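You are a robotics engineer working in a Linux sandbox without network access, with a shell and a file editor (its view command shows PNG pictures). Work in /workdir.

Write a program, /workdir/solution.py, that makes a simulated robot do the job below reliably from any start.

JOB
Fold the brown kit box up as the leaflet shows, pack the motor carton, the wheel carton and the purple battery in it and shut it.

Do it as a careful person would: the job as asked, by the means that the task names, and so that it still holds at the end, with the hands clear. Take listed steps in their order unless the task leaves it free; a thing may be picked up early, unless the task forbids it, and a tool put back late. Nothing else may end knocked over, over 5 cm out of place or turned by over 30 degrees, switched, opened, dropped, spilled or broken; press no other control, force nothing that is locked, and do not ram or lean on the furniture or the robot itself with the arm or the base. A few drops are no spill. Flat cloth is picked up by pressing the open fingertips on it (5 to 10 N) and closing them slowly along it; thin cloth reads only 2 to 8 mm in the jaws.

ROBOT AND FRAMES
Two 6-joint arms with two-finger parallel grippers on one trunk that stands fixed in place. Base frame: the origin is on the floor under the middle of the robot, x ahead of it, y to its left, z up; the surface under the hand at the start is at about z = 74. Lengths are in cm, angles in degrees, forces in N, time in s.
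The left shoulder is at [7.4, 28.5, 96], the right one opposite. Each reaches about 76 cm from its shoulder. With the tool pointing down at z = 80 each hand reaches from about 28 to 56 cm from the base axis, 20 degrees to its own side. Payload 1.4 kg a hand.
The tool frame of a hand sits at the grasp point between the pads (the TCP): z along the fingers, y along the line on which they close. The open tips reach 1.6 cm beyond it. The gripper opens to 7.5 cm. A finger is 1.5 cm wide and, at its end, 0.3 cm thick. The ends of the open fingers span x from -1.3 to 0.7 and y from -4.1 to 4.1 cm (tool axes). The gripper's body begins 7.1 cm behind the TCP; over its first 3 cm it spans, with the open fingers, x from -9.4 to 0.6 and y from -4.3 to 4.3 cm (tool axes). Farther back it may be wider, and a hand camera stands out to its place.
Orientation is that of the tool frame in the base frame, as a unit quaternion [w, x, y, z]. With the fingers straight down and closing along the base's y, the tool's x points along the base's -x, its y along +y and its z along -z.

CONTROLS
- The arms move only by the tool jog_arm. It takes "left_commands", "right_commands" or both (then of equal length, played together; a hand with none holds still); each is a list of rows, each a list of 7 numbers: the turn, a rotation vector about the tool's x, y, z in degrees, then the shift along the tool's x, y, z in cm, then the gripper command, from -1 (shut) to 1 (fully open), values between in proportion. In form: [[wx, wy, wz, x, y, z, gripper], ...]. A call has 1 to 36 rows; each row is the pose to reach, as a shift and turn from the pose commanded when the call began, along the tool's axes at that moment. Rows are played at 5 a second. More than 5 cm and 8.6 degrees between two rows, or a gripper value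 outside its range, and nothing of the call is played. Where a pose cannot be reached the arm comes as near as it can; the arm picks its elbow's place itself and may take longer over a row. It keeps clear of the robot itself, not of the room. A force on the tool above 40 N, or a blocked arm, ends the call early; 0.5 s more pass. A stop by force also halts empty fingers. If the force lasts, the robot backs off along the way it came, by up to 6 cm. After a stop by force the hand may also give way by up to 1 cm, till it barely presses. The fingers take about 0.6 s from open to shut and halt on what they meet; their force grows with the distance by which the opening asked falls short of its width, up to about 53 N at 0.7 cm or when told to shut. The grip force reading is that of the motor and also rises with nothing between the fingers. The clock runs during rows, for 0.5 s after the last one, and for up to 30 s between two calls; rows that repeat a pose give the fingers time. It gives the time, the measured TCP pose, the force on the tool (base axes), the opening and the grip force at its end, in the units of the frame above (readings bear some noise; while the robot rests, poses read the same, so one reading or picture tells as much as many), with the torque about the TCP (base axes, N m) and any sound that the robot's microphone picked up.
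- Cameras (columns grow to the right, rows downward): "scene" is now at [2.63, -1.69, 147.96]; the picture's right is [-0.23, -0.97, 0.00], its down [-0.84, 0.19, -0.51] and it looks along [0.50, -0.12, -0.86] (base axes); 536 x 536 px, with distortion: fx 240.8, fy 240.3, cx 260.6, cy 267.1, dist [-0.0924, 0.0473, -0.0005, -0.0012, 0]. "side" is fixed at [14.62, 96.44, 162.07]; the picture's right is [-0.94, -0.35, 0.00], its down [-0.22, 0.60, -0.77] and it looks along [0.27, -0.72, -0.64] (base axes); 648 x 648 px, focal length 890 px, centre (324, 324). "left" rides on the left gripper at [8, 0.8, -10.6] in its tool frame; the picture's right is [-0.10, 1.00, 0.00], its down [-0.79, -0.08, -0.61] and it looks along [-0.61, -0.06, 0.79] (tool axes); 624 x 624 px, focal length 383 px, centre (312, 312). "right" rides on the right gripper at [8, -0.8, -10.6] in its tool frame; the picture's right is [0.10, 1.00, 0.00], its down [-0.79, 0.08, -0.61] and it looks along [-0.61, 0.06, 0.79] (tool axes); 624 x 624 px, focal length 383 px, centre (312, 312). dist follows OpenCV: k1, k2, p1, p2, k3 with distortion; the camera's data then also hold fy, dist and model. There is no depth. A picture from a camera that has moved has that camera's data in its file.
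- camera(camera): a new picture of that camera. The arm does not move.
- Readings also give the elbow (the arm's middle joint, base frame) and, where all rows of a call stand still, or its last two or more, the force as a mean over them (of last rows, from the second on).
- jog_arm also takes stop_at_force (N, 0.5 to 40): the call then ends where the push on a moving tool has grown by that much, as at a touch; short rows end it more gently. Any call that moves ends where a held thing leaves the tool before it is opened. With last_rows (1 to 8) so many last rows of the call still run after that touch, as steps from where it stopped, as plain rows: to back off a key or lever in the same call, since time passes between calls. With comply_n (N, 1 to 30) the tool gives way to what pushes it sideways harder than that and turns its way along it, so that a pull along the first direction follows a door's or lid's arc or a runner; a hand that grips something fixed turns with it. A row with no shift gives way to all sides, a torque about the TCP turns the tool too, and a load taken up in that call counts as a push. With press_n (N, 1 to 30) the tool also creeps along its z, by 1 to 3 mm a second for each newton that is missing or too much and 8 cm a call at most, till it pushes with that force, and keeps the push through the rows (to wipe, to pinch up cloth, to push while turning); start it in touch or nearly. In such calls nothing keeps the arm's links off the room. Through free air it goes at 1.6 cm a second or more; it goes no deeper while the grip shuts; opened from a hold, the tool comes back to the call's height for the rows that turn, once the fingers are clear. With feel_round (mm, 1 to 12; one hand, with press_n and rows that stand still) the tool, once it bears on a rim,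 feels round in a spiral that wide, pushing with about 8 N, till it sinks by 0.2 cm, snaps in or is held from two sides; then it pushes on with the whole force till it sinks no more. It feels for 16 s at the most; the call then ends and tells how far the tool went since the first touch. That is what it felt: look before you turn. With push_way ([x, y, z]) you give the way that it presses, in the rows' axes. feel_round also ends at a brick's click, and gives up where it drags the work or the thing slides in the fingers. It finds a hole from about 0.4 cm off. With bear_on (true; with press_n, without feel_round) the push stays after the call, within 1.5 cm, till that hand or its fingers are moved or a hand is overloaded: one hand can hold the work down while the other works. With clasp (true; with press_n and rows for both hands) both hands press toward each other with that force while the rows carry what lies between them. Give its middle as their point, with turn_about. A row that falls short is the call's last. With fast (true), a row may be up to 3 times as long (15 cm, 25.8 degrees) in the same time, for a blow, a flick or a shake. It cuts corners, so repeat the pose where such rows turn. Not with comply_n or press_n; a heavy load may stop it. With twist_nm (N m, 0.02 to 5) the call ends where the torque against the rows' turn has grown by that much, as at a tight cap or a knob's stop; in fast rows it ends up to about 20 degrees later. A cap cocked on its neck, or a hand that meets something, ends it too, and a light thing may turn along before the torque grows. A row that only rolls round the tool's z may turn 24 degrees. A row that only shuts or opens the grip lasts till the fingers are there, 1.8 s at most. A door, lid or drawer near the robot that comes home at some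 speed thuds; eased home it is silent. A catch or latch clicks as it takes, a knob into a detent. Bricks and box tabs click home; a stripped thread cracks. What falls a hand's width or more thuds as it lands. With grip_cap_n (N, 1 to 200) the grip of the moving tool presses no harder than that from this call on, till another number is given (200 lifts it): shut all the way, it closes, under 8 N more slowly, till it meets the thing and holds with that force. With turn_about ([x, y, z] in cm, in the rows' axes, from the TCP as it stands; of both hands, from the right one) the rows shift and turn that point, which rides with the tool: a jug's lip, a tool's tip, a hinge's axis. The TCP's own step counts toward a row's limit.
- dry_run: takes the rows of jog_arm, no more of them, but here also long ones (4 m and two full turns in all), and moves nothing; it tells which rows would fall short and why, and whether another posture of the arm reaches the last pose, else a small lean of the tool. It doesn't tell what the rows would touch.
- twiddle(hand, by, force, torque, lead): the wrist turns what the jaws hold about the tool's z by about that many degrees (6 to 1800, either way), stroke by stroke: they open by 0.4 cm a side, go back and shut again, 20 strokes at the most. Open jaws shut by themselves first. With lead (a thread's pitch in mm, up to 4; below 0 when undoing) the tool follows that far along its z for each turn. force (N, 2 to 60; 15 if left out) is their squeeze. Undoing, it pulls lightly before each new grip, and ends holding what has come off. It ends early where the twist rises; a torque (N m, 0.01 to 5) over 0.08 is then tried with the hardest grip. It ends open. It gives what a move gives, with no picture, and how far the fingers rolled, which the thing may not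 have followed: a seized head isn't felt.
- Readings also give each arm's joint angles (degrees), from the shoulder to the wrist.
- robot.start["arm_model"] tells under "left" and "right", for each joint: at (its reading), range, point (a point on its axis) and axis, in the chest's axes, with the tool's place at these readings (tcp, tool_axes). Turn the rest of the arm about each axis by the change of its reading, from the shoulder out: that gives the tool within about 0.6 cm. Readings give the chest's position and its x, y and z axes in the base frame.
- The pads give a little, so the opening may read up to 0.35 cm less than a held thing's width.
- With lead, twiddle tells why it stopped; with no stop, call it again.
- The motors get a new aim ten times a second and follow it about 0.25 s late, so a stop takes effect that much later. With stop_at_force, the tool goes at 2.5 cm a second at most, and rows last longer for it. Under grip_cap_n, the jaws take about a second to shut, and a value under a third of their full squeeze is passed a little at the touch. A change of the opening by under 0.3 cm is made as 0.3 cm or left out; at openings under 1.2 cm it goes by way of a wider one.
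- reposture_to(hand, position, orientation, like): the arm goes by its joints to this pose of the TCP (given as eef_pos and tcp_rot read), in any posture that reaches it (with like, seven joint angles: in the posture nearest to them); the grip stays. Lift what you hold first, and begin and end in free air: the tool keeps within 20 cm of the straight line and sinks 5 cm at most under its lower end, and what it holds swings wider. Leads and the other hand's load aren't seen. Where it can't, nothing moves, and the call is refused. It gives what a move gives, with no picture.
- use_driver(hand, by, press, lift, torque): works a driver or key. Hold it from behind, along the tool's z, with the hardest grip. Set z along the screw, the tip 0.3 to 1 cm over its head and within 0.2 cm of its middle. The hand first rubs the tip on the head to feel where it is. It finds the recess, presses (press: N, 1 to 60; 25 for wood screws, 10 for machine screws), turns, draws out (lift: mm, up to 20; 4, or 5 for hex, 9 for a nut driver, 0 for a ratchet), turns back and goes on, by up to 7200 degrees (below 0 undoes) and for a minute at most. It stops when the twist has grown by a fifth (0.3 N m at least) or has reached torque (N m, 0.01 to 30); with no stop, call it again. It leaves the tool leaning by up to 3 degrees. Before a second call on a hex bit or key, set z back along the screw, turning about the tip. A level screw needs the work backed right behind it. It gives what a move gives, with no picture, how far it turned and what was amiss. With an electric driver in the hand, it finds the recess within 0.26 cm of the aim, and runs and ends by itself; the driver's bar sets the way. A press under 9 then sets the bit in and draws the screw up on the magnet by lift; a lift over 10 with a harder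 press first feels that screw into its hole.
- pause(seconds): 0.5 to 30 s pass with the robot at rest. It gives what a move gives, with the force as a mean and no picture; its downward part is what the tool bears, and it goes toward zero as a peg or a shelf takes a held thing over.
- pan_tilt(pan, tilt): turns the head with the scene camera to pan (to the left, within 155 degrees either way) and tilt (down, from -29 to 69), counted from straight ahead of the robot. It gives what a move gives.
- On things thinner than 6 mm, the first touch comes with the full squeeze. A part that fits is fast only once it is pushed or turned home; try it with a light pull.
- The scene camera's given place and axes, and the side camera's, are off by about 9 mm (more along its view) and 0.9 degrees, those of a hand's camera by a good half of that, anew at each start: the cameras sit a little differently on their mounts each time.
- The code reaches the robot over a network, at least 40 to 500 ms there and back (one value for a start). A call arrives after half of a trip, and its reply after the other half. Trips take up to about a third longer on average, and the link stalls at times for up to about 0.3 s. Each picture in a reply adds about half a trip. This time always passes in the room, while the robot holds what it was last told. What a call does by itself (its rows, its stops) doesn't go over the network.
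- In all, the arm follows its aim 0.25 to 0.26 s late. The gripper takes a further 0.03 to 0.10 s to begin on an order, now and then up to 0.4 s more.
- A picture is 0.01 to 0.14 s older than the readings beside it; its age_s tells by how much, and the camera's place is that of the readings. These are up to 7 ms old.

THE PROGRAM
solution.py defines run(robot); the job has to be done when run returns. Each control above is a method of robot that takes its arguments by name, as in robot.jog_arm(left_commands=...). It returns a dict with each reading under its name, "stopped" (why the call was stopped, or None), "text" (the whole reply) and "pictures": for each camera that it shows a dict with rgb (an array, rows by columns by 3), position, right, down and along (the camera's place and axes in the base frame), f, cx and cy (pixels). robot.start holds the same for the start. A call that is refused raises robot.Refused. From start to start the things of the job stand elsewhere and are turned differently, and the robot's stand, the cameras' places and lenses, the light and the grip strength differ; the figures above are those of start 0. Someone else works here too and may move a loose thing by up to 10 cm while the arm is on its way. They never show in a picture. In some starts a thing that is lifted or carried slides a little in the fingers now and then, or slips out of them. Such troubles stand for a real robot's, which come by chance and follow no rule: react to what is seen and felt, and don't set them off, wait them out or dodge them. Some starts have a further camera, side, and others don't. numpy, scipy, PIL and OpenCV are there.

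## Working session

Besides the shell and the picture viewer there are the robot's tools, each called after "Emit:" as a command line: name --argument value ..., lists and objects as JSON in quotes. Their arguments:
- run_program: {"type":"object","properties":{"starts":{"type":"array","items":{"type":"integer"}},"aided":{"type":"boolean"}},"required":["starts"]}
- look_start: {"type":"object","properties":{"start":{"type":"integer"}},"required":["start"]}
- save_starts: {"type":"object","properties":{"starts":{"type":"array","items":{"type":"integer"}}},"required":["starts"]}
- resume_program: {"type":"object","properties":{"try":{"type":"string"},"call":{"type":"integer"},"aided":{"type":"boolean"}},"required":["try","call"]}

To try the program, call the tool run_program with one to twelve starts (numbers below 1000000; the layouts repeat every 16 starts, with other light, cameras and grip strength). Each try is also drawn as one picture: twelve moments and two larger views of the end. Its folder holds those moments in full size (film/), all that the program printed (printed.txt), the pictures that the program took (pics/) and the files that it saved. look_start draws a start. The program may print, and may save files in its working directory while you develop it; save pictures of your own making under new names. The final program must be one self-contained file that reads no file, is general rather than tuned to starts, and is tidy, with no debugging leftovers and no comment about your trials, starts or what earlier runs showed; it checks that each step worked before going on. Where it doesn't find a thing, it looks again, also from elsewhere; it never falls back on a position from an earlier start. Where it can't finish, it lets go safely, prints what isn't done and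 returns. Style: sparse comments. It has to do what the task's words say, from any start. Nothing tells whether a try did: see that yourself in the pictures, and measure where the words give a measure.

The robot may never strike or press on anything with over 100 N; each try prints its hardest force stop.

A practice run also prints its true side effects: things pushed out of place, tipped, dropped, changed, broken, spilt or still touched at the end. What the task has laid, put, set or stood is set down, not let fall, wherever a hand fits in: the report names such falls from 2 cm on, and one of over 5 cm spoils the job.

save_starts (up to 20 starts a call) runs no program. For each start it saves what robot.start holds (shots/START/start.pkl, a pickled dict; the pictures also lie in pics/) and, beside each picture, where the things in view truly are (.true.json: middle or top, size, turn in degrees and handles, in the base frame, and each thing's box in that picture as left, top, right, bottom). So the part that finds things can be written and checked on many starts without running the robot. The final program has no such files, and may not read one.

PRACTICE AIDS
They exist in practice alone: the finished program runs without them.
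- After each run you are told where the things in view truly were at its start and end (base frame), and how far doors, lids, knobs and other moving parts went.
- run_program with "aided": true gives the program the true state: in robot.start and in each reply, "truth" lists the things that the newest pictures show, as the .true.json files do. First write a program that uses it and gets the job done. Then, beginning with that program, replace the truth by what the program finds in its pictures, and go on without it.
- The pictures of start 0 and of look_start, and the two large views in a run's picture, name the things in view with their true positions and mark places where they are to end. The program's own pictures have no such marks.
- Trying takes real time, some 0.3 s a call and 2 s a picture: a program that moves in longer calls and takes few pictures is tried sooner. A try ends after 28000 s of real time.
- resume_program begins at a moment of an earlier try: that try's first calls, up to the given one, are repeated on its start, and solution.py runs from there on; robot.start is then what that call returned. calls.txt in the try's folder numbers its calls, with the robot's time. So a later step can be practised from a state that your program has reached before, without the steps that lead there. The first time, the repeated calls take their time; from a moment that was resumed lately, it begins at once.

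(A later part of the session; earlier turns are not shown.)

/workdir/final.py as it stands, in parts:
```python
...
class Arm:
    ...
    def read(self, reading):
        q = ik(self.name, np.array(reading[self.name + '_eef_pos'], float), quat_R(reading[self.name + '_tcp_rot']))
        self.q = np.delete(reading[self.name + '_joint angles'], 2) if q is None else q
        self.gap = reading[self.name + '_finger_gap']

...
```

```bash
cd /workdir; cp -r dev dev_bak_176; ./fin.py; cmp solution.py final.py && echo same; diff tmp/final_174.py solution.py | head -80; python3 -c "import ast;ast.parse(open('solution.py').read())"
```

```text
undefined {'self'} unused {'run'} lines 2140 longest 120
unused methods []
same
417,418c417
<     """A true pose of the tool, given by the place p of its point `at`, with the opening and the force to exert
<     there."""
---
>     """A true pose of the tool, given by the place p of its point `at`, with the opening and the force to exert."""
665,666c664,665
<             spare -= np.maximum(short[:, 1],
<                                 0.2 + short[:, 2] / 8).sum() if short.size else 9 * ('out of reach' in reply['text'])
---
>             shortfall = np.maximum(short[:, 1], 0.2 + short[:, 2] / 8).sum()
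>             spare -= shortfall if short.size else 9 * ('out of reach' in reply['text'])
756,757c755
<     """The camera's pose over the flat blank: score, pose, and the information on shifts and turns about a point ahead
<     of it."""
---
>     """The camera's pose over the flat blank: score, pose, and the information on shifts and turns."""
883c881,882
<         uncovered = (abs(box.local(P)[..., :2] - (0, 7.4)) > (15.5, 28)).any(-1) & (P[..., 1] > -42)
---
>         aside = abs(box.local(P)[..., :2] - (0, 7.4))
>         uncovered = (aside > (15.5, 28)).any(-1) & (P[..., 1] > -42)
886,887c885,886
<         column, _ = max(lines, key=lambda l: rise[np.arange(len(self.ys)),
<                                                   np.round(l[0] + l[1] * (self.ys - 12)).astype(int)].sum())
---
>         along = lambda line: rise[np.arange(len(self.ys)), np.round(line[0] + line[1] * (self.ys - 12)).astype(int)]
>         column, _ = max(lines, key=lambda line: along(line).sum())
892,893c891
<         beside = (P[..., 0] > self.edge
<                   + 1) & (abs(P[..., 1] - 5) < 41) & (abs(box.local(P)[..., :2] - (0, 7.4)) > (12, 25)).any(-1)
---
>         beside = (P[..., 0] > self.edge + 1) & (abs(P[..., 1] - 5) < 41) & (aside > (12, 25)).any(-1)
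902,903c900
<         """How far the points keep from a wall at the table's end and from the leaflet, which leans back and is 27 cm
<         high."""
---
>         """How far the points keep from a wall at the table's end and from the leaning leaflet, 27 cm high."""
909,910c906
<         """How far the things keep from a rectangle in the frame of a box at that place; below zero if they reach into
<         it."""
---
>         """How far the things keep from a rectangle in the frame of a box at that place; below zero if inside."""
927,928c923
<     """Finds the blank and draws it to where it will be folded; there it serves to calibrate the arms and the
<     cameras."""
---
>     """Finds the blank and draws it to where it will be folded; there it serves to calibrate arms and cameras."""
988,989c983,984
<     return maps[way, at[..., 1],
<                 at[..., 0]].astype(np.float32) * within * np.minimum(np.hypot(d[..., 0], d[..., 1]) / 11, 1)
---
>     odds = maps[way, at[..., 1], at[..., 0]].astype(np.float32)
>     return odds * within * np.minimum(np.hypot(d[..., 0], d[..., 1]) / 11, 1)
1059,1060c1054,1055
<         fit = rate(views, poses, {**box.angles, **guesses},
<                    level) - sum(surprise(expected[n], a) for n, a in guesses.items())
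---
>         doubt = sum(surprise(expected[n], a) for n, a in guesses.items())
>         fit = rate(views, poses, {**box.angles, **guesses}, level) - doubt
1128,1129c1123
<     """Brings the belief about the box up to date. Where it fits poorly or stands far off, the hands look again from
<     elsewhere."""
---
>     """Brings the belief about the box up to date. If it fits poorly or stands far off, the hands look again."""
1454,1455c1448
<     """The jaws come down astride a leaning wall and draw it upright; only under a force limit do they follow it that
<     far."""
---
>     """The jaws come down astride a leaning wall and draw it upright, which they only do under a force limit."""
1458,1459c1451,1452
<     around = grip.eased(box.R @ V(-SIDE[side] * (out / 2 - 2.3 * cos(angle) - 0.1),
<                                   0, low - 2.3)).but(gap=abs(out) + 3.5)
---
>     outward = out / 2 - 2.3 * cos(angle) - 0.1
>     around = grip.eased(box.R @ V(-SIDE[side] * outward, 0, low - 2.3)).but(gap=abs(out) + 3.5)
1485,1487c1478,1479
<         fits = not change.any() or body.table.gap(b.place, (-14, -19),
<                                                   (10, 34)) > 0 and b.place[0] > body.table.edge + 7
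<         return list(itertools.takewhile(lambda grip: arm.free(grip, 3), grips)) if fits else []
---
```

Emit:
run_program --starts '[1151,1140,1141,1142,1143,1144,1145,1146,1147,1148,1149,1150]'

```text
start 1151: the program ran to its end; ended at 1259 s after 502 calls; force stops 0; side effects: none; picture: runs/177_start1151/film.png
truly, at the start (base frame, cm): brown kit box middle [44.2, 9.1, 74.1], turned 148.0 degrees; motor carton middle [54.3, -29.5, 75.9], turned -44.0 degrees; brown kit box inside top [44.1, 8.9, 74.3], turned 148.0 degrees; wheel carton middle [48.9, -34.6, 75.6], turned -44.0 degrees; purple battery middle [43.5, -39.8, 75.2], turned -49.0 degrees; brown kit box right back ear middle [28.6, 5.8, 74.1], turned to 0.0 degrees (shut 90.0, open 0.0); brown kit box lid flap middle [27.4, -17.8, 74.1], turned to 0.0 degrees (shut 90.0, open 0.0); brown kit box right lid wing middle [23.6, -3.9, 74.1], turned to 0.0 degrees (shut 90.0, open 0.0); brown kit box right side middle [34.4, 15.2, 74.1], turned to 0.0 degrees (shut 90.0, open 0.0); brown kit box back wall middle [38.3, -0.3, 74.1], turned to -0.0 degrees (shut 90.0, open 0.0); brown kit box left lid wing middle [41.5, -15.1, 74.1], turned to 0.0 degrees (shut 90.0, open 0.0); brown kit box lid middle [32.7, -9.3, 74.1], turned to -0.0 degrees (shut 90.0, open 0.0); blue parts tray middle [48.9, -34.6, 74.6], turned -46.0 degrees; brown kit box right front ear middle [40.4, 24.7, 74.1], turned to -0.0 degrees (shut 90.0, open 0.0); brown kit box left back ear middle [48.2, -6.4, 74.1], turned to 0.0 degrees (shut 90.0, open 0.0); brown kit box front wall middle [50.1, 18.5, 74.1], turned to -0.0 degrees (shut 90.0, open 0.0)
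truly, at the end (base frame, cm): brown kit box middle [41.3, 10.4, 74.1], turned 0.0 degrees; motor carton middle [44.8, 10.5, 75.8], turned 91.0 degrees; brown kit box inside top [41.3, 10.6, 74.3], turned 0.0 degrees; wheel carton middle [37.3, 13.6, 75.5], turned 0.0 degrees; purple battery middle [37.5, 6.9, 75.1], turned 90.0 degrees; brown kit box wall top middle [41.3, 2.0, 79.0], turned to 80.9 degrees (shut 90.0, open 0.0); brown kit box left front ear middle [35.0, 2.1, 76.6], turned to 89.6 degrees (shut 90.0, open 0.0); brown kit box front wall middle [41.3, 1.7, 76.6], turned to 89.5 degrees (shut 90.0, open 0.0); brown kit box inner wall middle [41.3, 2.4, 76.7], turned to 98.1 degrees (shut 90.0, open 0.0); brown kit box lid flap middle [41.3, 2.9, 76.7], turned to 86.2 degrees (shut 90.0, open 0.0); brown kit box left back ear middle [34.9, 18.8, 76.6], turned to 89.5 degrees (shut 90.0, open 0.0); brown kit box back wall middle [41.4, 19.2, 76.6], turned to 87.5 degrees (shut 90.0, open 0.0); brown kit box lid middle [41.3, 11.1, 78.8], turned to 93.5 degrees (shut 90.0, open 0.0); brown kit box left lid wing middle [32.8, 10.9, 77.0], turned to 95.4 degrees (shut 90.0, open 0.0); brown kit box right front ear middle [47.5, 2.0, 76.6], turned to 89.6 degrees (shut 90.0, open 0.0); brown kit box left side middle [32.2, 10.4, 76.6], turned to 89.6 degrees (shut 90.0, open 0.0)
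truly, parts that move: brown kit box right back ear turns from 90 (shut) to 0 (open) degrees: 0 at the start, -34.4 to 172 on the way, 89.6 at the end; brown kit box lid flap turns from 90 (shut) to 0 (open) degrees: 0 at the start, -8.8 to 124.2 on the way, 86.2 at the end; brown kit box right lid wing turns from 90 (shut) to 0 (open) degrees: 0 at the start, 0 to 169.4 on the way, 94.1 at the end; brown kit box right side turns from 90 (shut) to 0 (open) degrees: 0 at the start, 0 to 149 on the way, 89.6 at the end; brown kit box back wall turns from 90 (shut) to 0 (open) degrees: -0 at the start, -0.1 to 90.6 on the way, 87.5 at the end; brown kit box left lid wing turns from 90 (shut) to 0 (open) degrees: 0 at the start, 0 to 172 on the way, 95.4 at the end; brown kit box lid turns from 90 (shut) to 0 (open) degrees: -0 at the start, -2.7 to 94.6 on the way, 93.5 at the end; brown kit box right front ear turns from 90 (shut) to 0 (open) degrees: -0 at the start, -31.9 to 172 on the way, 89.6 at the end
the box is folded, packed and shut

start 1140: the program ran to its end; ended at 1237 s after 484 calls; force stops 0; side effects: none; picture: runs/177_start1140/film.png
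truly, at the start (base frame, cm): brown kit box middle [34.0, 10.4, 74.1], turned -9.0 degrees; motor carton middle [45.7, -20.4, 75.9], turned -107.0 degrees; brown kit box inside top [34.0, 10.6, 74.3], turned -9.0 degrees; wheel carton middle [38.6, -17.9, 75.6], turned -107.0 degrees; purple battery middle [31.5, -15.4, 75.2], turned -112.0 degrees; blue parts tray middle [38.6, -17.9, 74.6], turned -109.0 degrees; brown kit box left side middle [22.5, 12.1, 74.1], turned to 0.0 degrees (shut 90.0, open 0.0); brown kit box back wall middle [35.6, 21.3, 74.1], turned to -0.0 degrees (shut 90.0, open 0.0); brown kit box left back ear middle [24.2, 23.0, 74.1], turned to 0.0 degrees (shut 90.0, open 0.0); brown kit box front wall middle [32.3, -0.6, 74.1], turned to -0.0 degrees (shut 90.0, open 0.0); brown kit box right side middle [45.4, 8.6, 74.1], turned to 0.0 degrees (shut 90.0, open 0.0); brown kit box inner wall middle [31.5, -5.9, 74.1], turned to 0.0 degrees (shut 90.0, open 0.0); brown kit box left front ear middle [20.9, 1.0, 74.1], turned to -0.0 degrees (shut 90.0, open 0.0); brown kit box wall top middle [31.9, -3.3, 74.1], turned to -0.0 degrees (shut 90.0, open 0.0); brown kit box right back ear middle [47.0, 19.5, 74.1], turned to 0.0 degrees (shut 90.0, open 0.0); brown kit box right front ear middle [43.7, -2.5, 74.1], turned to -0.0 degrees (shut 90.0, open 0.0)
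truly, at the end (base frame, cm): brown kit box middle [40.4, 9.0, 74.1], turned -1.0 degrees; motor carton middle [44.1, 9.8, 75.8], turned -91.0 degrees; brown kit box inside top [40.4, 9.1, 74.3], turned -1.0 degrees; wheel carton middle [37.2, 12.5, 75.5], turned -92.0 degrees; purple battery middle [37.0, 5.6, 75.1], turned -91.0 degrees; brown kit box wall top middle [40.3, 0.6, 79.0], turned to 81.1 degrees (shut 90.0, open 0.0); brown kit box left front ear middle [34.1, 0.7, 76.6], turned to 89.6 degrees (shut 90.0, open 0.0); brown kit box lid flap middle [40.3, 1.5, 77.2], turned to 87.6 degrees (shut 90.0, open 0.0); brown kit box front wall middle [40.3, 0.3, 76.6], turned to 89.5 degrees (shut 90.0, open 0.0); brown kit box inner wall middle [40.3, 1.0, 76.7], turned to 98.0 degrees (shut 90.0, open 0.0); brown kit box left back ear middle [34.1, 17.4, 76.6], turned to 90.1 degrees (shut 90.0, open 0.0); brown kit box back wall middle [40.5, 17.7, 76.6], turned to 87.4 degrees (shut 90.0, open 0.0); brown kit box lid middle [40.4, 9.7, 79.0], turned to 91.9 degrees (shut 90.0, open 0.0); brown kit box left lid wing middle [31.9, 9.5, 77.2], turned to 95.2 degrees (shut 90.0, open 0.0); brown kit box left side middle [31.3, 9.1, 76.6], turned to 89.6 degrees (shut 90.0, open 0.0); brown kit box right front ear middle [46.6, 0.6, 76.6], turned to 89.6 degrees (shut 90.0, open 0.0)
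truly, parts that move: brown kit box left side turns from 90 (shut) to 0 (open) degrees: 0 at the start, 0 to 148.1 on the way, 89.6 at the end; brown kit box back wall turns from 90 (shut) to 0 (open) degrees: -0 at the start, -0 to 90.6 on the way, 87.4 at the end; brown kit box left back ear turns from 90 (shut) to 0 (open) degrees: 0 at the start, -28.1 to 169.4 on the way, 90.1 at the end; brown kit box front wall turns from 90 (shut) to 0 (open) degrees: -0 at the start, -0.1 to 90.6 on the way, 89.5 at the end; brown kit box right side turns from 90 (shut) to 0 (open) degrees: 0 at the start, 0 to 150.7 on the way, 89.6 at the end; brown kit box inner wall turns from 90 (shut) to 0 (open) degrees: 0 at the start, 0 to 110.8 on the way, 98 at the end; brown kit box left front ear turns from 90 (shut) to 0 (open) degrees: -0 at the start, -27.8 to 171.5 on the way, 89.6 at the end; brown kit box wall top turns from 90 (shut) to 0 (open) degrees: -0 at the start, -0 to 97.7 on the way, 81.1 at the end
the box is folded, packed and shut

start 1141: the program ran to its end; ended at 1268 s after 543 calls; force stops 0; side effects: none; picture: runs/177_start1141/film.png
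truly, at the start (base frame, cm): brown kit box middle [51.5, 9.0, 74.1], turned 26.0 degrees; motor carton middle [52.6, -17.8, 75.9], turned 80.0 degrees; brown kit box inside top [51.4, 9.2, 74.3], turned 26.0 degrees; wheel carton middle [59.9, -19.4, 75.6], turned 80.0 degrees; purple battery middle [67.3, -21.0, 75.2], turned 75.0 degrees; brown kit box left back ear middle [36.3, 13.9, 74.1], turned to 0.0 degrees (shut 90.0, open 0.0); brown kit box left side middle [41.0, 4.0, 74.1], turned to 0.0 degrees (shut 90.0, open 0.0); brown kit box left lid wing middle [32.4, 24.2, 74.1], turned to 0.0 degrees (shut 90.0, open 0.0); brown kit box left front ear middle [45.9, -6.1, 74.1], turned to -0.0 degrees (shut 90.0, open 0.0); brown kit box back wall middle [46.7, 19.0, 74.1], turned to -0.0 degrees (shut 90.0, open 0.0); brown kit box lid middle [42.1, 28.5, 74.1], turned to 0.0 degrees (shut 90.0, open 0.0); blue parts tray middle [59.9, -19.4, 74.6], turned 78.0 degrees; brown kit box front wall middle [56.3, -1.0, 74.1], turned to -0.0 degrees (shut 90.0, open 0.0); brown kit box wall top middle [57.5, -3.5, 74.1], turned to -0.0 degrees (shut 90.0, open 0.0); brown kit box inner wall middle [58.6, -5.9, 74.1], turned to 0.0 degrees (shut 90.0, open 0.0); brown kit box right back ear middle [57.1, 23.9, 74.1], turned to 0.0 degrees (shut 90.0, open 0.0)
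truly, at the end (base frame, cm): brown kit box middle [42.3, 9.2, 74.1], turned 3.0 degrees; motor carton middle [45.3, 9.6, 75.8], turned 93.0 degrees; brown kit box inside top [42.3, 9.3, 74.3], turned 3.0 degrees; wheel carton middle [38.4, 12.4, 75.5], turned -177.0 degrees; purple battery middle [38.6, 7.0, 75.1], turned 93.0 degrees; brown kit box wall top middle [42.7, 0.8, 79.0], turned to 83.0 degrees (shut 90.0, open 0.0); brown kit box left front ear middle [36.5, 0.5, 76.6], turned to 89.6 degrees (shut 90.0, open 0.0); brown kit box lid flap middle [42.7, 1.7, 77.1], turned to 87.4 degrees (shut 90.0, open 0.0); brown kit box front wall middle [42.8, 0.5, 76.6], turned to 89.4 degrees (shut 90.0, open 0.0); brown kit box inner wall middle [42.7, 1.2, 76.7], turned to 96.1 degrees (shut 90.0, open 0.0); brown kit box left back ear middle [35.4, 17.1, 76.6], turned to 90.0 degrees (shut 90.0, open 0.0); brown kit box back wall middle [41.8, 17.9, 76.6], turned to 87.4 degrees (shut 90.0, open 0.0); brown kit box lid middle [42.2, 9.9, 79.0], turned to 92.1 degrees (shut 90.0, open 0.0); brown kit box left lid wing middle [33.7, 9.1, 77.2], turned to 93.5 degrees (shut 90.0, open 0.0); brown kit box left side middle [33.1, 8.7, 76.6], turned to 89.6 degrees (shut 90.0, open 0.0); brown kit box right front ear middle [49.0, 1.2, 76.6], turned to 89.6 degrees (shut 90.0, open 0.0)
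truly, parts that move: brown kit box left back ear turns from 90 (shut) to 0 (open) degrees: 0 at the start, -28.3 to 170.9 on the way, 90 at the end; brown kit box left side turns from 90 (shut) to 0 (open) degrees: 0 at the start, 0 to 148.1 on the way, 89.6 at the end; brown kit box left lid wing turns from 90 (shut) to 0 (open) degrees: 0 at the start, 0 to 169.6 on the way, 93.5 at the end; brown kit box left front ear turns from 90 (shut) to 0 (open) degrees: -0 at the start, -27.8 to 168.6 on the way, 89.6 at the end; brown kit box back wall turns from 90 (shut) to 0 (open) degrees: -0 at the start, -3.3 to 90.6 on the way, 87.4 at the end; brown kit box lid turns from 90 (shut) to 0 (open) degrees: 0 at the start, -1.4 to 93.8 on the way, 92.1 at the end; brown kit box front wall turns from 90 (shut) to 0 (open) degrees: -0 at the start, -0.1 to 90.6 on the way, 89.4 at the end; brown kit box wall top turns from 90 (shut) to 0 (open) degrees: -0 at the start, -0 to 98.1 on the way, 83 at the end
the box is folded, packed and shut

start 1142: the program ran to its end; ended at 1218 s after 500 calls; force stops 0; side effects: none; picture: runs/177_start1142/film.png
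truly, at the start (base frame, cm): brown kit box middle [48.2, 13.8, 74.1], turned 9.0 degrees; motor carton middle [59.6, -24.6, 75.9], turned -139.0 degrees; brown kit box inside top [48.1, 13.9, 74.3], turned 9.0 degrees; wheel carton middle [55.0, -18.7, 75.6], turned -139.0 degrees; purple battery middle [50.3, -12.9, 75.2], turned -144.0 degrees; brown kit box left side middle [36.7, 12.0, 74.1], turned to 0.0 degrees (shut 90.0, open 0.0); brown kit box left back ear middle [35.1, 22.9, 74.1], turned to 0.0 degrees (shut 90.0, open 0.0); brown kit box left front ear middle [38.4, 0.9, 74.1], turned to -0.0 degrees (shut 90.0, open 0.0); brown kit box front wall middle [49.8, 2.8, 74.1], turned to -0.0 degrees (shut 90.0, open 0.0); brown kit box back wall middle [46.5, 24.7, 74.1], turned to -0.0 degrees (shut 90.0, open 0.0); brown kit box wall top middle [50.2, 0.1, 74.1], turned to -0.0 degrees (shut 90.0, open 0.0); brown kit box left lid wing middle [34.4, 33.9, 74.1], turned to 0.0 degrees (shut 90.0, open 0.0); brown kit box inner wall middle [50.6, -2.6, 74.1], turned to 0.0 degrees (shut 90.0, open 0.0); blue parts tray middle [55.0, -18.7, 74.6], turned -141.0 degrees; brown kit box lid middle [44.9, 35.1, 74.1], turned to 0.0 degrees (shut 90.0, open 0.0); brown kit box right side middle [59.6, 15.5, 74.1], turned to 0.0 degrees (shut 90.0, open 0.0)
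truly, at the end (base frame, cm): brown kit box middle [42.5, 7.9, 74.1], turned 0.0 degrees; motor carton middle [45.5, 8.2, 75.8], turned -90.0 degrees; brown kit box inside top [42.5, 8.0, 74.3], turned 0.0 degrees; wheel carton middle [38.6, 11.0, 75.5], turned -90.0 degrees; purple battery middle [38.7, 4.4, 75.1], turned -90.0 degrees; brown kit box wall top middle [42.5, -0.5, 79.0], turned to 82.9 degrees (shut 90.0, open 0.0); brown kit box left front ear middle [36.2, -0.4, 76.6], turned to 89.6 degrees (shut 90.0, open 0.0); brown kit box front wall middle [42.5, -0.8, 76.6], turned to 89.4 degrees (shut 90.0, open 0.0); brown kit box lid flap middle [42.5, 0.3, 76.9], turned to 86.9 degrees (shut 90.0, open 0.0); brown kit box inner wall middle [42.5, -0.1, 76.7], turned to 96.2 degrees (shut 90.0, open 0.0); brown kit box left back ear middle [36.1, 16.3, 76.6], turned to 89.4 degrees (shut 90.0, open 0.0); brown kit box back wall middle [42.6, 16.6, 76.6], turned to 87.4 degrees (shut 90.0, open 0.0); brown kit box lid middle [42.5, 8.6, 78.9], turned to 92.8 degrees (shut 90.0, open 0.0); brown kit box left lid wing middle [34.0, 8.3, 77.1], turned to 94.8 degrees (shut 90.0, open 0.0); brown kit box right front ear middle [48.7, -0.5, 76.6], turned to 89.6 degrees (shut 90.0, open 0.0); brown kit box left side middle [33.3, 7.9, 76.6], turned to 89.6 degrees (shut 90.0, open 0.0)
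truly, parts that move: brown kit box left side turns from 90 (shut) to 0 (open) degrees: 0 at the start, -0.1 to 148.3 on the way, 89.6 at the end; brown kit box left back ear turns from 90 (shut) to 0 (open) degrees: 0 at the start, -29 to 169.8 on the way, 89.4 at the end; brown kit box left front ear turns from 90 (shut) to 0 (open) degrees: -0 at the start, -28.4 to 171.1 on the way, 89.6 at the end; brown kit box front wall turns from 90 (shut) to 0 (open) degrees: -0 at the start, -0.1 to 90.6 on the way, 89.4 at the end; brown kit box back wall turns from 90 (shut) to 0 (open) degrees: -0 at the start, -3.5 to 90.5 on the way, 87.4 at the end; brown kit box wall top turns from 90 (shut) to 0 (open) degrees: -0 at the start, -0 to 98.1 on the way, 82.9 at the end; brown kit box left lid wing turns from 90 (shut) to 0 (open) degrees: 0 at the start, 0 to 171.5 on the way, 94.8 at the end; brown kit box inner wall turns from 90 (shut) to 0 (open) degrees: 0 at the start, 0 to 108.4 on the way, 96.2 at the end
the box is folded, packed and shut

start 1143: the program ran to its end; ended at 1086 s after 457 calls; force stops 0; side effects: none; picture: runs/177_start1143/film.png
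truly, at the start (base frame, cm): brown kit box middle [40.4, 7.0, 74.1], turned -10.0 degrees; motor carton middle [48.2, -26.7, 75.9], turned -36.0 degrees; brown kit box inside top [40.4, 7.2, 74.3], turned -10.0 degrees; wheel carton middle [43.6, -32.7, 75.6], turned -36.0 degrees; purple battery middle [39.0, -38.6, 75.2], turned -41.0 degrees; brown kit box left side middle [29.0, 9.0, 74.1], turned to 0.0 degrees (shut 90.0, open 0.0); brown kit box left front ear middle [27.0, -2.1, 74.1], turned to -0.0 degrees (shut 90.0, open 0.0); brown kit box front wall middle [38.4, -3.9, 74.1], turned to -0.0 degrees (shut 90.0, open 0.0); brown kit box left back ear middle [30.9, 19.9, 74.1], turned to 0.0 degrees (shut 90.0, open 0.0); brown kit box wall top middle [38.0, -6.6, 74.1], turned to -0.0 degrees (shut 90.0, open 0.0); brown kit box inner wall middle [37.5, -9.2, 74.1], turned to 0.0 degrees (shut 90.0, open 0.0); blue parts tray middle [43.6, -32.7, 74.6], turned -38.0 degrees; brown kit box back wall middle [42.3, 17.9, 74.1], turned to -0.0 degrees (shut 90.0, open 0.0); brown kit box right side middle [51.8, 5.0, 74.1], turned to 0.0 degrees (shut 90.0, open 0.0); brown kit box right front ear middle [49.8, -6.0, 74.1], turned to -0.0 degrees (shut 90.0, open 0.0); brown kit box left lid wing middle [33.7, 30.5, 74.1], turned to 0.0 degrees (shut 90.0, open 0.0)
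truly, at the end (base frame, cm): brown kit box middle [39.3, 9.6, 74.1], turned -2.0 degrees; motor carton middle [43.0, 9.6, 75.8], turned 88.0 degrees; brown kit box inside top [39.3, 9.7, 74.3], turned -2.0 degrees; wheel carton middle [35.7, 13.4, 75.5], turned -1.0 degrees; purple battery middle [35.6, 6.4, 75.1], turned 88.0 degrees; brown kit box wall top middle [39.1, 1.2, 79.0], turned to 81.2 degrees (shut 90.0, open 0.0); brown kit box left front ear middle [32.9, 1.4, 76.6], turned to 89.6 degrees (shut 90.0, open 0.0); brown kit box front wall middle [39.1, 0.9, 76.6], turned to 89.5 degrees (shut 90.0, open 0.0); brown kit box inner wall middle [39.1, 1.6, 76.7], turned to 97.8 degrees (shut 90.0, open 0.0); brown kit box lid flap middle [39.1, 2.0, 76.8], turned to 86.5 degrees (shut 90.0, open 0.0); brown kit box left back ear middle [33.1, 18.1, 76.6], turned to 89.9 degrees (shut 90.0, open 0.0); brown kit box back wall middle [39.5, 18.3, 76.6], turned to 87.5 degrees (shut 90.0, open 0.0); brown kit box lid middle [39.3, 10.3, 78.9], turned to 93.2 degrees (shut 90.0, open 0.0); brown kit box right front ear middle [45.3, 1.1, 76.6], turned to 89.6 degrees (shut 90.0, open 0.0); brown kit box left lid wing middle [30.8, 10.2, 77.0], turned to 94.7 degrees (shut 90.0, open 0.0); brown kit box left side middle [30.1, 9.8, 76.6], turned to 89.6 degrees (shut 90.0, open 0.0)
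truly, parts that move: brown kit box left side turns from 90 (shut) to 0 (open) degrees: 0 at the start, 0 to 148.2 on the way, 89.6 at the end; brown kit box left front ear turns from 90 (shut) to 0 (open) degrees: -0 at the start, -28.1 to 168 on the way, 89.6 at the end; brown kit box front wall turns from 90 (shut) to 0 (open) degrees: -0 at the start, -0.2 to 90.6 on the way, 89.5 at the end; brown kit box left back ear turns from 90 (shut) to 0 (open) degrees: 0 at the start, -28.7 to 172 on the way, 89.9 at the end; brown kit box wall top turns from 90 (shut) to 0 (open) degrees: -0 at the start, -0 to 97.9 on the way, 81.2 at the end; brown kit box inner wall turns from 90 (shut) to 0 (open) degrees: 0 at the start, 0 to 110.1 on the way, 97.8 at the end; brown kit box back wall turns from 90 (shut) to 0 (open) degrees: -0 at the start, -0.1 to 90.6 on the way, 87.5 at the end; brown kit box right side turns from 90 (shut) to 0 (open) degrees: 0 at the start, 0 to 148.9 on the way, 89.6 at the end
the box is folded, packed and shut

start 1144: the program ran to its end; ended at 1204 s after 516 calls; force stops 0; side effects: none; picture: runs/177_start1144/film.png
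truly, at the start (base frame, cm): brown kit box middle [34.3, 9.9, 74.1], turned 4.0 degrees; motor carton middle [51.2, -14.2, 75.9], turned -49.0 degrees; brown kit box inside top [34.3, 10.0, 74.3], turned 4.0 degrees; wheel carton middle [45.4, -18.9, 75.6], turned -49.0 degrees; purple battery middle [39.5, -23.6, 75.2], turned -54.0 degrees; brown kit box left side middle [22.7, 9.1, 74.1], turned to 0.0 degrees (shut 90.0, open 0.0); brown kit box back wall middle [33.6, 20.9, 74.1], turned to -0.0 degrees (shut 90.0, open 0.0); blue parts tray middle [45.4, -18.9, 74.6], turned -51.0 degrees; brown kit box front wall middle [35.0, -1.2, 74.1], turned to -0.0 degrees (shut 90.0, open 0.0); brown kit box right side middle [45.8, 10.6, 74.1], turned to 0.0 degrees (shut 90.0, open 0.0); brown kit box inner wall middle [35.3, -6.6, 74.1], turned to 0.0 degrees (shut 90.0, open 0.0); brown kit box left back ear middle [22.0, 20.1, 74.1], turned to 0.0 degrees (shut 90.0, open 0.0); brown kit box wall top middle [35.2, -3.9, 74.1], turned to -0.0 degrees (shut 90.0, open 0.0); brown kit box left front ear middle [23.5, -2.1, 74.1], turned to -0.0 degrees (shut 90.0, open 0.0); brown kit box right back ear middle [45.1, 21.6, 74.1], turned to 0.0 degrees (shut 90.0, open 0.0); brown kit box right front ear middle [46.5, -0.6, 74.1], turned to -0.0 degrees (shut 90.0, open 0.0)
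truly, at the end (base frame, cm): brown kit box middle [37.7, 10.1, 74.1], turned 0.0 degrees; motor carton middle [41.6, 10.1, 75.8], turned 89.0 degrees; brown kit box inside top [37.7, 10.2, 74.3], turned 0.0 degrees; wheel carton middle [34.1, 13.4, 75.5], turned 0.0 degrees; purple battery middle [34.2, 6.7, 75.1], turned 90.0 degrees; brown kit box wall top middle [37.6, 1.7, 79.0], turned to 80.5 degrees (shut 90.0, open 0.0); brown kit box left front ear middle [31.4, 1.8, 76.6], turned to 89.6 degrees (shut 90.0, open 0.0); brown kit box lid flap middle [37.6, 2.5, 77.3], turned to 87.9 degrees (shut 90.0, open 0.0); brown kit box front wall middle [37.6, 1.4, 76.6], turned to 89.5 degrees (shut 90.0, open 0.0); brown kit box inner wall middle [37.6, 2.1, 76.7], turned to 98.5 degrees (shut 90.0, open 0.0); brown kit box left back ear middle [31.3, 18.5, 76.6], turned to 89.4 degrees (shut 90.0, open 0.0); brown kit box back wall middle [37.7, 18.8, 76.6], turned to 87.3 degrees (shut 90.0, open 0.0); brown kit box lid middle [37.7, 10.8, 79.1], turned to 91.5 degrees (shut 90.0, open 0.0); brown kit box left lid wing middle [29.1, 10.5, 77.3], turned to 94.1 degrees (shut 90.0, open 0.0); brown kit box left side middle [28.5, 10.1, 76.6], turned to 89.6 degrees (shut 90.0, open 0.0); brown kit box right front ear middle [43.9, 1.7, 76.6], turned to 89.6 degrees (shut 90.0, open 0.0)
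truly, parts that move: brown kit box left side turns from 90 (shut) to 0 (open) degrees: 0 at the start, 0 to 148.3 on the way, 89.6 at the end; brown kit box back wall turns from 90 (shut) to 0 (open) degrees: -0 at the start, -0.1 to 90.6 on the way, 87.3 at the end; brown kit box front wall turns from 90 (shut) to 0 (open) degrees: -0 at the start, -0.1 to 90.6 on the way, 89.5 at the end; brown kit box right side turns from 90 (shut) to 0 (open) degrees: 0 at the start, 0 to 149.1 on the way, 89.6 at the end; brown kit box inner wall turns from 90 (shut) to 0 (open) degrees: 0 at the start, 0 to 110.4 on the way, 98.5 at the end; brown kit box left back ear turns from 90 (shut) to 0 (open) degrees: 0 at the start, -29.2 to 169.3 on the way, 89.4 at the end; brown kit box wall top turns from 90 (shut) to 0 (open) degrees: -0 at the start, -0 to 98.3 on the way, 80.5 at the end; brown kit box left front ear turns from 90 (shut) to 0 (open) degrees: -0 at the start, -28.6 to 170.7 on the way, 89.6 at the end
the box is folded, packed and shut

start 1145: the program ran to its end; ended at 1104 s after 466 calls; force stops 0; side effects: none; picture: runs/177_start1145/film.png
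truly, at the start (base frame, cm): brown kit box middle [32.0, 17.7, 74.1], turned 15.0 degrees; motor carton middle [36.7, -10.0, 75.9], turned 21.0 degrees; brown kit box inside top [31.9, 17.9, 74.3], turned 15.0 degrees; wheel carton middle [39.2, -17.1, 75.6], turned 21.0 degrees; purple battery middle [41.8, -24.1, 75.2], turned 16.0 degrees; brown kit box front wall middle [34.8, 7.0, 74.1], turned to -0.0 degrees (shut 90.0, open 0.0); brown kit box right side middle [43.1, 20.7, 74.1], turned to 0.0 degrees (shut 90.0, open 0.0); brown kit box wall top middle [35.5, 4.4, 74.1], turned to -0.0 degrees (shut 90.0, open 0.0); brown kit box right front ear middle [46.0, 9.8, 74.1], turned to -0.0 degrees (shut 90.0, open 0.0); brown kit box inner wall middle [36.2, 1.8, 74.1], turned to 0.0 degrees (shut 90.0, open 0.0); brown kit box back wall middle [29.1, 28.4, 74.1], turned to -0.0 degrees (shut 90.0, open 0.0); brown kit box left side middle [20.8, 14.7, 74.1], turned to 0.0 degrees (shut 90.0, open 0.0); brown kit box right back ear middle [40.3, 31.3, 74.1], turned to 0.0 degrees (shut 90.0, open 0.0); brown kit box left front ear middle [23.7, 3.9, 74.1], turned to -0.0 degrees (shut 90.0, open 0.0); brown kit box left back ear middle [18.0, 25.4, 74.1], turned to 0.0 degrees (shut 90.0, open 0.0); box leaflet middle [63.2, 12.3, 87.3], turned -88.0 degrees
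truly, at the end (base frame, cm): brown kit box middle [38.3, 9.2, 74.1], turned 0.0 degrees; motor carton middle [41.7, 9.1, 75.8], turned 90.0 degrees; brown kit box inside top [38.3, 9.4, 74.3], turned 0.0 degrees; wheel carton middle [34.3, 12.2, 75.5], turned 90.0 degrees; purple battery middle [34.3, 5.6, 75.1], turned 91.0 degrees; brown kit box wall top middle [38.3, 0.8, 79.0], turned to 82.0 degrees (shut 90.0, open 0.0); brown kit box left front ear middle [32.1, 0.8, 76.6], turned to 89.6 degrees (shut 90.0, open 0.0); brown kit box lid flap middle [38.3, 1.7, 77.2], turned to 87.7 degrees (shut 90.0, open 0.0); brown kit box front wall middle [38.3, 0.5, 76.6], turned to 89.5 degrees (shut 90.0, open 0.0); brown kit box inner wall middle [38.3, 1.2, 76.7], turned to 97.1 degrees (shut 90.0, open 0.0); brown kit box left back ear middle [31.7, 17.5, 76.6], turned to 89.8 degrees (shut 90.0, open 0.0); brown kit box back wall middle [38.2, 18.0, 76.6], turned to 87.4 degrees (shut 90.0, open 0.0); brown kit box lid middle [38.2, 9.9, 79.1], turned to 91.8 degrees (shut 90.0, open 0.0); brown kit box left lid wing middle [29.7, 9.5, 77.2], turned to 94.1 degrees (shut 90.0, open 0.0); brown kit box left side middle [29.1, 9.1, 76.6], turned to 89.6 degrees (shut 90.0, open 0.0); brown kit box right front ear middle [44.5, 0.9, 76.6], turned to 89.6 degrees (shut 90.0, open 0.0)
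truly, parts that move: brown kit box front wall turns from 90 (shut) to 0 (open) degrees: -0 at the start, -0.1 to 90.6 on the way, 89.5 at the end; brown kit box right side turns from 90 (shut) to 0 (open) degrees: 0 at the start, 0 to 148.1 on the way, 89.6 at the end; brown kit box wall top turns from 90 (shut) to 0 (open) degrees: -0 at the start, -0 to 97.7 on the way, 82 at the end; brown kit box right front ear turns from 90 (shut) to 0 (open) degrees: -0 at the start, -27.8 to 172 on the way, 89.6 at the end; brown kit box inner wall turns from 90 (shut) to 0 (open) degrees: 0 at the start, 0 to 108.7 on the way, 97.1 at the end; brown kit box back wall turns from 90 (shut) to 0 (open) degrees: -0 at the start, -0.2 to 90.5 on the way, 87.4 at the end; brown kit box left side turns from 90 (shut) to 0 (open) degrees: 0 at the start, 0 to 148.7 on the way, 89.6 at the end; brown kit box right back ear turns from 90 (shut) to 0 (open) degrees: 0 at the start, -29 to 172 on the way, 89.8 at the end
the box is folded, packed and shut

start 1146: the program ran to its end; ended at 1248 s after 467 calls; force stops 0; side effects: none; picture: runs/177_start1146/film.png
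truly, at the start (base frame, cm): brown kit box middle [38.6, 7.5, 74.1], turned -8.0 degrees; motor carton middle [35.8, -18.6, 75.9], turned -16.0 degrees; brown kit box inside top [38.7, 7.7, 74.3], turned -8.0 degrees; wheel carton middle [33.5, -25.8, 75.6], turned -16.0 degrees; purple battery middle [31.2, -32.9, 75.2], turned -21.0 degrees; brown kit box left front ear middle [25.7, -2.1, 74.1], turned to -0.0 degrees (shut 90.0, open 0.0); brown kit box left side middle [27.2, 9.1, 74.1], turned to 0.0 degrees (shut 90.0, open 0.0); brown kit box front wall middle [37.1, -3.5, 74.1], turned to -0.0 degrees (shut 90.0, open 0.0); brown kit box wall top middle [36.8, -6.2, 74.1], turned to -0.0 degrees (shut 90.0, open 0.0); brown kit box inner wall middle [36.4, -8.8, 74.1], turned to 0.0 degrees (shut 90.0, open 0.0); brown kit box left back ear middle [28.7, 20.0, 74.1], turned to 0.0 degrees (shut 90.0, open 0.0); blue parts tray middle [33.5, -25.8, 74.6], turned -18.0 degrees; brown kit box back wall middle [40.1, 18.5, 74.1], turned to -0.0 degrees (shut 90.0, open 0.0); brown kit box right front ear middle [48.6, -5.2, 74.1], turned to -0.0 degrees (shut 90.0, open 0.0); brown kit box right side middle [50.1, 6.0, 74.1], turned to 0.0 degrees (shut 90.0, open 0.0); brown kit box left lid wing middle [31.1, 30.7, 74.1], turned to 0.0 degrees (shut 90.0, open 0.0)
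truly, at the end (base frame, cm): brown kit box middle [39.1, 9.3, 74.1], turned -1.0 degrees; motor carton middle [42.8, 9.4, 75.8], turned 89.0 degrees; brown kit box inside top [39.1, 9.5, 74.3], turned -1.0 degrees; wheel carton middle [35.4, 12.9, 75.5], turned -1.0 degrees; purple battery middle [35.2, 6.1, 75.1], turned 0.0 degrees; brown kit box wall top middle [39.0, 1.0, 79.0], turned to 81.7 degrees (shut 90.0, open 0.0); brown kit box left front ear middle [32.7, 1.1, 76.6], turned to 89.6 degrees (shut 90.0, open 0.0); brown kit box lid flap middle [39.0, 1.8, 77.1], turned to 87.4 degrees (shut 90.0, open 0.0); brown kit box front wall middle [39.0, 0.6, 76.6], turned to 89.5 degrees (shut 90.0, open 0.0); brown kit box inner wall middle [39.0, 1.3, 76.7], turned to 97.3 degrees (shut 90.0, open 0.0); brown kit box left back ear middle [32.7, 17.7, 76.6], turned to 90.3 degrees (shut 90.0, open 0.0); brown kit box back wall middle [39.2, 18.1, 76.6], turned to 87.4 degrees (shut 90.0, open 0.0); brown kit box lid middle [39.1, 10.0, 79.0], turned to 92.2 degrees (shut 90.0, open 0.0); brown kit box left lid wing middle [30.5, 9.8, 77.2], turned to 94.1 degrees (shut 90.0, open 0.0); brown kit box right front ear middle [45.2, 0.9, 76.6], turned to 89.6 degrees (shut 90.0, open 0.0); brown kit box left side middle [29.9, 9.5, 76.6], turned to 89.6 degrees (shut 90.0, open 0.0)
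truly, parts that move: brown kit box left front ear turns from 90 (shut) to 0 (open) degrees: -0 at the start, -34.6 to 168.4 on the way, 89.6 at the end; brown kit box left side turns from 90 (shut) to 0 (open) degrees: 0 at the start, 0 to 149.6 on the way, 89.6 at the end; brown kit box front wall turns from 90 (shut) to 0 (open) degrees: -0 at the start, -0.3 to 90.6 on the way, 89.5 at the end; brown kit box wall top turns from 90 (shut) to 0 (open) degrees: -0 at the start, -0 to 97.8 on the way, 81.7 at the end; brown kit box inner wall turns from 90 (shut) to 0 (open) degrees: 0 at the start, 0 to 109.2 on the way, 97.3 at the end; brown kit box left back ear turns from 90 (shut) to 0 (open) degrees: 0 at the start, -35.2 to 171.2 on the way, 90.3 at the end; brown kit box back wall turns from 90 (shut) to 0 (open) degrees: -0 at the start, -0.1 to 90.6 on the way, 87.4 at the end; brown kit box right front ear turns from 90 (shut) to 0 (open) degrees: -0 at the start, -34.1 to 172 on the way, 89.6 at the end
pack wheel carton: the wheel carton is not in the fingers
the box is folded, packed and shut

start 1147: the program ran to its end; ended at 1077 s after 462 calls; force stops 0; side effects: none; picture: runs/177_start1147/film.png
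truly, at the start (base frame, cm): brown kit box middle [38.7, 5.2, 74.1], turned 9.0 degrees; motor carton middle [48.6, -21.8, 75.9], turned -85.0 degrees; brown kit box inside top [38.7, 5.4, 74.3], turned 9.0 degrees; wheel carton middle [41.2, -22.2, 75.6], turned -85.0 degrees; purple battery middle [33.7, -22.6, 75.2], turned -90.0 degrees; brown kit box left side middle [27.3, 3.4, 74.1], turned to 0.0 degrees (shut 90.0, open 0.0); blue parts tray middle [41.2, -22.2, 74.6], turned -87.0 degrees; brown kit box left back ear middle [25.6, 14.3, 74.1], turned to 0.0 degrees (shut 90.0, open 0.0); brown kit box left front ear middle [29.0, -7.7, 74.1], turned to -0.0 degrees (shut 90.0, open 0.0); brown kit box back wall middle [37.0, 16.2, 74.1], turned to -0.0 degrees (shut 90.0, open 0.0); brown kit box front wall middle [40.4, -5.7, 74.1], turned to -0.0 degrees (shut 90.0, open 0.0); brown kit box inner wall middle [41.3, -11.1, 74.1], turned to 0.0 degrees (shut 90.0, open 0.0); brown kit box wall top middle [40.9, -8.4, 74.1], turned to -0.0 degrees (shut 90.0, open 0.0); brown kit box left lid wing middle [24.9, 25.3, 74.1], turned to 0.0 degrees (shut 90.0, open 0.0); brown kit box lid middle [35.4, 26.6, 74.1], turned to 0.0 degrees (shut 90.0, open 0.0); brown kit box right side middle [50.1, 7.0, 74.1], turned to 0.0 degrees (shut 90.0, open 0.0)
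truly, at the end (base frame, cm): brown kit box middle [40.7, 10.2, 74.1], turned 0.0 degrees; motor carton middle [44.0, 10.6, 75.8], turned -91.0 degrees; brown kit box inside top [40.7, 10.4, 74.3], turned 0.0 degrees; wheel carton middle [36.7, 13.6, 75.5], turned -90.0 degrees; purple battery middle [36.9, 6.7, 75.1], turned -91.0 degrees; brown kit box wall top middle [40.7, 1.9, 79.0], turned to 82.7 degrees (shut 90.0, open 0.0); brown kit box left front ear middle [34.4, 1.9, 76.6], turned to 89.6 degrees (shut 90.0, open 0.0); brown kit box front wall middle [40.7, 1.5, 76.6], turned to 89.4 degrees (shut 90.0, open 0.0); brown kit box lid flap middle [40.7, 2.7, 77.0], turned to 87.0 degrees (shut 90.0, open 0.0); brown kit box inner wall middle [40.7, 2.2, 76.7], turned to 96.4 degrees (shut 90.0, open 0.0); brown kit box left back ear middle [34.2, 18.5, 76.6], turned to 89.7 degrees (shut 90.0, open 0.0); brown kit box back wall middle [40.7, 19.0, 76.6], turned to 87.4 degrees (shut 90.0, open 0.0); brown kit box lid middle [40.7, 10.9, 78.9], turned to 92.6 degrees (shut 90.0, open 0.0); brown kit box left lid wing middle [32.1, 10.6, 77.1], turned to 94.5 degrees (shut 90.0, open 0.0); brown kit box left side middle [31.5, 10.2, 76.6], turned to 89.6 degrees (shut 90.0, open 0.0); brown kit box right front ear middle [46.9, 1.9, 76.6], turned to 89.6 degrees (shut 90.0, open 0.0)
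truly, parts that move: brown kit box left side turns from 90 (shut) to 0 (open) degrees: 0 at the start, 0 to 147.4 on the way, 89.6 at the end; brown kit box left back ear turns from 90 (shut) to 0 (open) degrees: 0 at the start, -27.7 to 170.5 on the way, 89.7 at the end; brown kit box left front ear turns from 90 (shut) to 0 (open) degrees: -0 at the start, -27.2 to 167.5 on the way, 89.6 at the end; brown kit box back wall turns from 90 (shut) to 0 (open) degrees: -0 at the start, -0.1 to 90.5 on the way, 87.4 at the end; brown kit box front wall turns from 90 (shut) to 0 (open) degrees: -0 at the start, -0.1 to 90.6 on the way, 89.4 at the end; brown kit box inner wall turns from 90 (shut) to 0 (open) degrees: 0 at the start, 0 to 110.9 on the way, 96.4 at the end; brown kit box wall top turns from 90 (shut) to 0 (open) degrees: -0 at the start, -0 to 98.2 on the way, 82.7 at the end; brown kit box left lid wing turns from 90 (shut) to 0 (open) degrees: 0 at the start, 0 to 170.9 on the way, 94.5 at the end
the box is folded, packed and shut

start 1148: the program ran to its end; ended at 1122 s after 471 calls; force stops 0; side effects: none; picture: runs/177_start1148/film.png
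truly, at the start (base frame, cm): brown kit box middle [35.8, 12.6, 74.1], turned 23.0 degrees; motor carton middle [41.6, -19.6, 75.9], turned -9.0 degrees; brown kit box inside top [35.7, 12.8, 74.3], turned 23.0 degrees; wheel carton middle [40.1, -26.9, 75.6], turned -9.0 degrees; purple battery middle [38.7, -34.3, 75.2], turned -14.0 degrees; brown kit box left side middle [25.1, 8.0, 74.1], turned to 0.0 degrees (shut 90.0, open 0.0); brown kit box front wall middle [40.2, 2.4, 74.1], turned to -0.0 degrees (shut 90.0, open 0.0); brown kit box left front ear middle [29.6, -2.3, 74.1], turned to -0.0 degrees (shut 90.0, open 0.0); brown kit box wall top middle [41.2, -0.1, 74.1], turned to -0.0 degrees (shut 90.0, open 0.0); blue parts tray middle [40.1, -26.9, 74.6], turned -11.0 degrees; brown kit box inner wall middle [42.3, -2.5, 74.1], turned to -0.0 degrees (shut 90.0, open 0.0); brown kit box back wall middle [31.4, 22.8, 74.1], turned to -0.0 degrees (shut 90.0, open 0.0); brown kit box left back ear middle [20.8, 18.2, 74.1], turned to 0.0 degrees (shut 90.0, open 0.0); brown kit box right side middle [46.4, 17.2, 74.1], turned to 0.0 degrees (shut 90.0, open 0.0); brown kit box right front ear middle [50.8, 6.9, 74.1], turned to -0.0 degrees (shut 90.0, open 0.0); brown kit box right back ear middle [42.0, 27.3, 74.1], turned to 0.0 degrees (shut 90.0, open 0.0)
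truly, at the end (base frame, cm): brown kit box middle [40.0, 9.2, 74.1], turned -2.0 degrees; motor carton middle [43.6, 9.2, 75.8], turned 88.0 degrees; brown kit box inside top [40.0, 9.4, 74.3], turned -2.0 degrees; wheel carton middle [36.5, 12.8, 75.5], turned -2.0 degrees; purple battery middle [36.1, 6.1, 75.1], turned 88.0 degrees; brown kit box wall top middle [39.8, 0.9, 79.0], turned to 82.2 degrees (shut 90.0, open 0.0); brown kit box left front ear middle [33.5, 1.1, 76.6], turned to 89.6 degrees (shut 90.0, open 0.0); brown kit box front wall middle [39.8, 0.5, 76.6], turned to 89.5 degrees (shut 90.0, open 0.0); brown kit box inner wall middle [39.8, 1.3, 76.7], turned to 96.9 degrees (shut 90.0, open 0.0); brown kit box lid flap middle [39.8, 1.7, 76.7], turned to 86.3 degrees (shut 90.0, open 0.0); brown kit box left back ear middle [33.8, 17.7, 76.6], turned to 89.6 degrees (shut 90.0, open 0.0); brown kit box back wall middle [40.2, 18.0, 76.6], turned to 87.5 degrees (shut 90.0, open 0.0); brown kit box lid middle [40.0, 9.9, 78.8], turned to 93.4 degrees (shut 90.0, open 0.0); brown kit box right front ear middle [46.0, 0.7, 76.6], turned to 89.6 degrees (shut 90.0, open 0.0); brown kit box left lid wing middle [31.5, 9.9, 77.0], turned to 94.8 degrees (shut 90.0, open 0.0); brown kit box left side middle [30.9, 9.5, 76.6], turned to 89.6 degrees (shut 90.0, open 0.0)
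truly, parts that move: brown kit box left side turns from 90 (shut) to 0 (open) degrees: 0 at the start, 0 to 148.7 on the way, 89.6 at the end; brown kit box front wall turns from 90 (shut) to 0 (open) degrees: -0 at the start, -0.1 to 90.6 on the way, 89.5 at the end; brown kit box left front ear turns from 90 (shut) to 0 (open) degrees: -0 at the start, -30.1 to 169.4 on the way, 89.6 at the end; brown kit box wall top turns from 90 (shut) to 0 (open) degrees: -0 at the start, -0 to 98.1 on the way, 82.2 at the end; brown kit box inner wall turns from 90 (shut) to 0 (open) degrees: -0 at the start, -0 to 109.5 on the way, 96.9 at the end; brown kit box back wall turns from 90 (shut) to 0 (open) degrees: -0 at the start, -0.1 to 90.5 on the way, 87.5 at the end; brown kit box left back ear turns from 90 (shut) to 0 (open) degrees: 0 at the start, -30.7 to 169.5 on the way, 89.6 at the end; brown kit box right side turns from 90 (shut) to 0 (open) degrees: 0 at the start, 0 to 149 on the way, 89.6 at the end
the box is folded, packed and shut

start 1149: the program ran to its end; ended at 1148 s after 473 calls; force stops 0; side effects: none; picture: runs/177_start1149/film.png
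truly, at the start (base frame, cm): brown kit box middle [31.2, 11.1, 74.1], turned 12.0 degrees; motor carton middle [24.3, -20.2, 75.9], turned 25.0 degrees; brown kit box inside top [31.2, 11.3, 74.3], turned 12.0 degrees; wheel carton middle [27.2, -27.1, 75.6], turned 25.0 degrees; purple battery middle [30.2, -34.0, 75.2], turned 20.0 degrees; blue parts tray middle [27.2, -27.1, 74.6], turned 23.0 degrees; brown kit box left front ear middle [22.3, -2.2, 74.1], turned to -0.0 degrees (shut 90.0, open 0.0); brown kit box front wall middle [33.5, 0.3, 74.1], turned to -0.0 degrees (shut 90.0, open 0.0); brown kit box wall top middle [34.1, -2.4, 74.1], turned to -0.0 degrees (shut 90.0, open 0.0); brown kit box inner wall middle [34.6, -5.0, 74.1], turned to 0.0 degrees (shut 90.0, open 0.0); brown kit box left side middle [19.9, 8.8, 74.1], turned to 0.0 degrees (shut 90.0, open 0.0); brown kit box right front ear middle [44.9, 2.5, 74.1], turned to -0.0 degrees (shut 90.0, open 0.0); brown kit box right side middle [42.6, 13.5, 74.1], turned to 0.0 degrees (shut 90.0, open 0.0); brown kit box left back ear middle [17.7, 19.5, 74.1], turned to 0.0 degrees (shut 90.0, open 0.0); brown kit box back wall middle [29.0, 22.0, 74.1], turned to -0.0 degrees (shut 90.0, open 0.0); brown kit box right back ear middle [40.3, 24.3, 74.1], turned to 0.0 degrees (shut 90.0, open 0.0)
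truly, at the end (base frame, cm): brown kit box middle [39.5, 9.3, 74.1], turned -2.0 degrees; motor carton middle [43.0, 9.8, 75.8], turned -2.0 degrees; brown kit box inside top [39.5, 9.5, 74.3], turned -2.0 degrees; wheel carton middle [35.8, 12.5, 75.5], turned 178.0 degrees; purple battery middle [35.1, 6.1, 75.1], turned 178.0 degrees; brown kit box wall top middle [39.2, 1.0, 79.0], turned to 83.0 degrees (shut 90.0, open 0.0); brown kit box left front ear middle [32.9, 1.2, 76.6], turned to 89.6 degrees (shut 90.0, open 0.0); brown kit box front wall middle [39.2, 0.6, 76.6], turned to 89.4 degrees (shut 90.0, open 0.0); brown kit box lid flap middle [39.2, 1.8, 77.0], turned to 87.1 degrees (shut 90.0, open 0.0); brown kit box inner wall middle [39.2, 1.4, 76.7], turned to 96.1 degrees (shut 90.0, open 0.0); brown kit box left back ear middle [33.3, 17.9, 76.6], turned to 89.6 degrees (shut 90.0, open 0.0); brown kit box back wall middle [39.8, 18.1, 76.6], turned to 87.4 degrees (shut 90.0, open 0.0); brown kit box lid middle [39.5, 10.0, 79.0], turned to 92.5 degrees (shut 90.0, open 0.0); brown kit box left lid wing middle [30.9, 10.0, 77.1], turned to 94.4 degrees (shut 90.0, open 0.0); brown kit box right front ear middle [45.4, 0.8, 76.6], turned to 89.6 degrees (shut 90.0, open 0.0); brown kit box left side middle [30.3, 9.7, 76.6], turned to 89.6 degrees (shut 90.0, open 0.0)
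truly, parts that move: brown kit box left front ear turns from 90 (shut) to 0 (open) degrees: -0 at the start, -28.5 to 168 on the way, 89.6 at the end; brown kit box front wall turns from 90 (shut) to 0 (open) degrees: -0 at the start, -0.4 to 90.6 on the way, 89.4 at the end; brown kit box wall top turns from 90 (shut) to 0 (open) degrees: -0 at the start, -0 to 98 on the way, 83 at the end; brown kit box inner wall turns from 90 (shut) to 0 (open) degrees: 0 at the start, 0 to 110.2 on the way, 96.1 at the end; brown kit box left side turns from 90 (shut) to 0 (open) degrees: 0 at the start, 0 to 148.3 on the way, 89.6 at the end; brown kit box right front ear turns from 90 (shut) to 0 (open) degrees: -0 at the start, -34.9 to 172 on the way, 89.6 at the end; brown kit box right side turns from 90 (shut) to 0 (open) degrees: 0 at the start, 0 to 149.7 on the way, 89.6 at the end; brown kit box left back ear turns from 90 (shut) to 0 (open) degrees: 0 at the start, -29.1 to 170.6 on the way, 89.6 at the end
the box is folded, packed and shut

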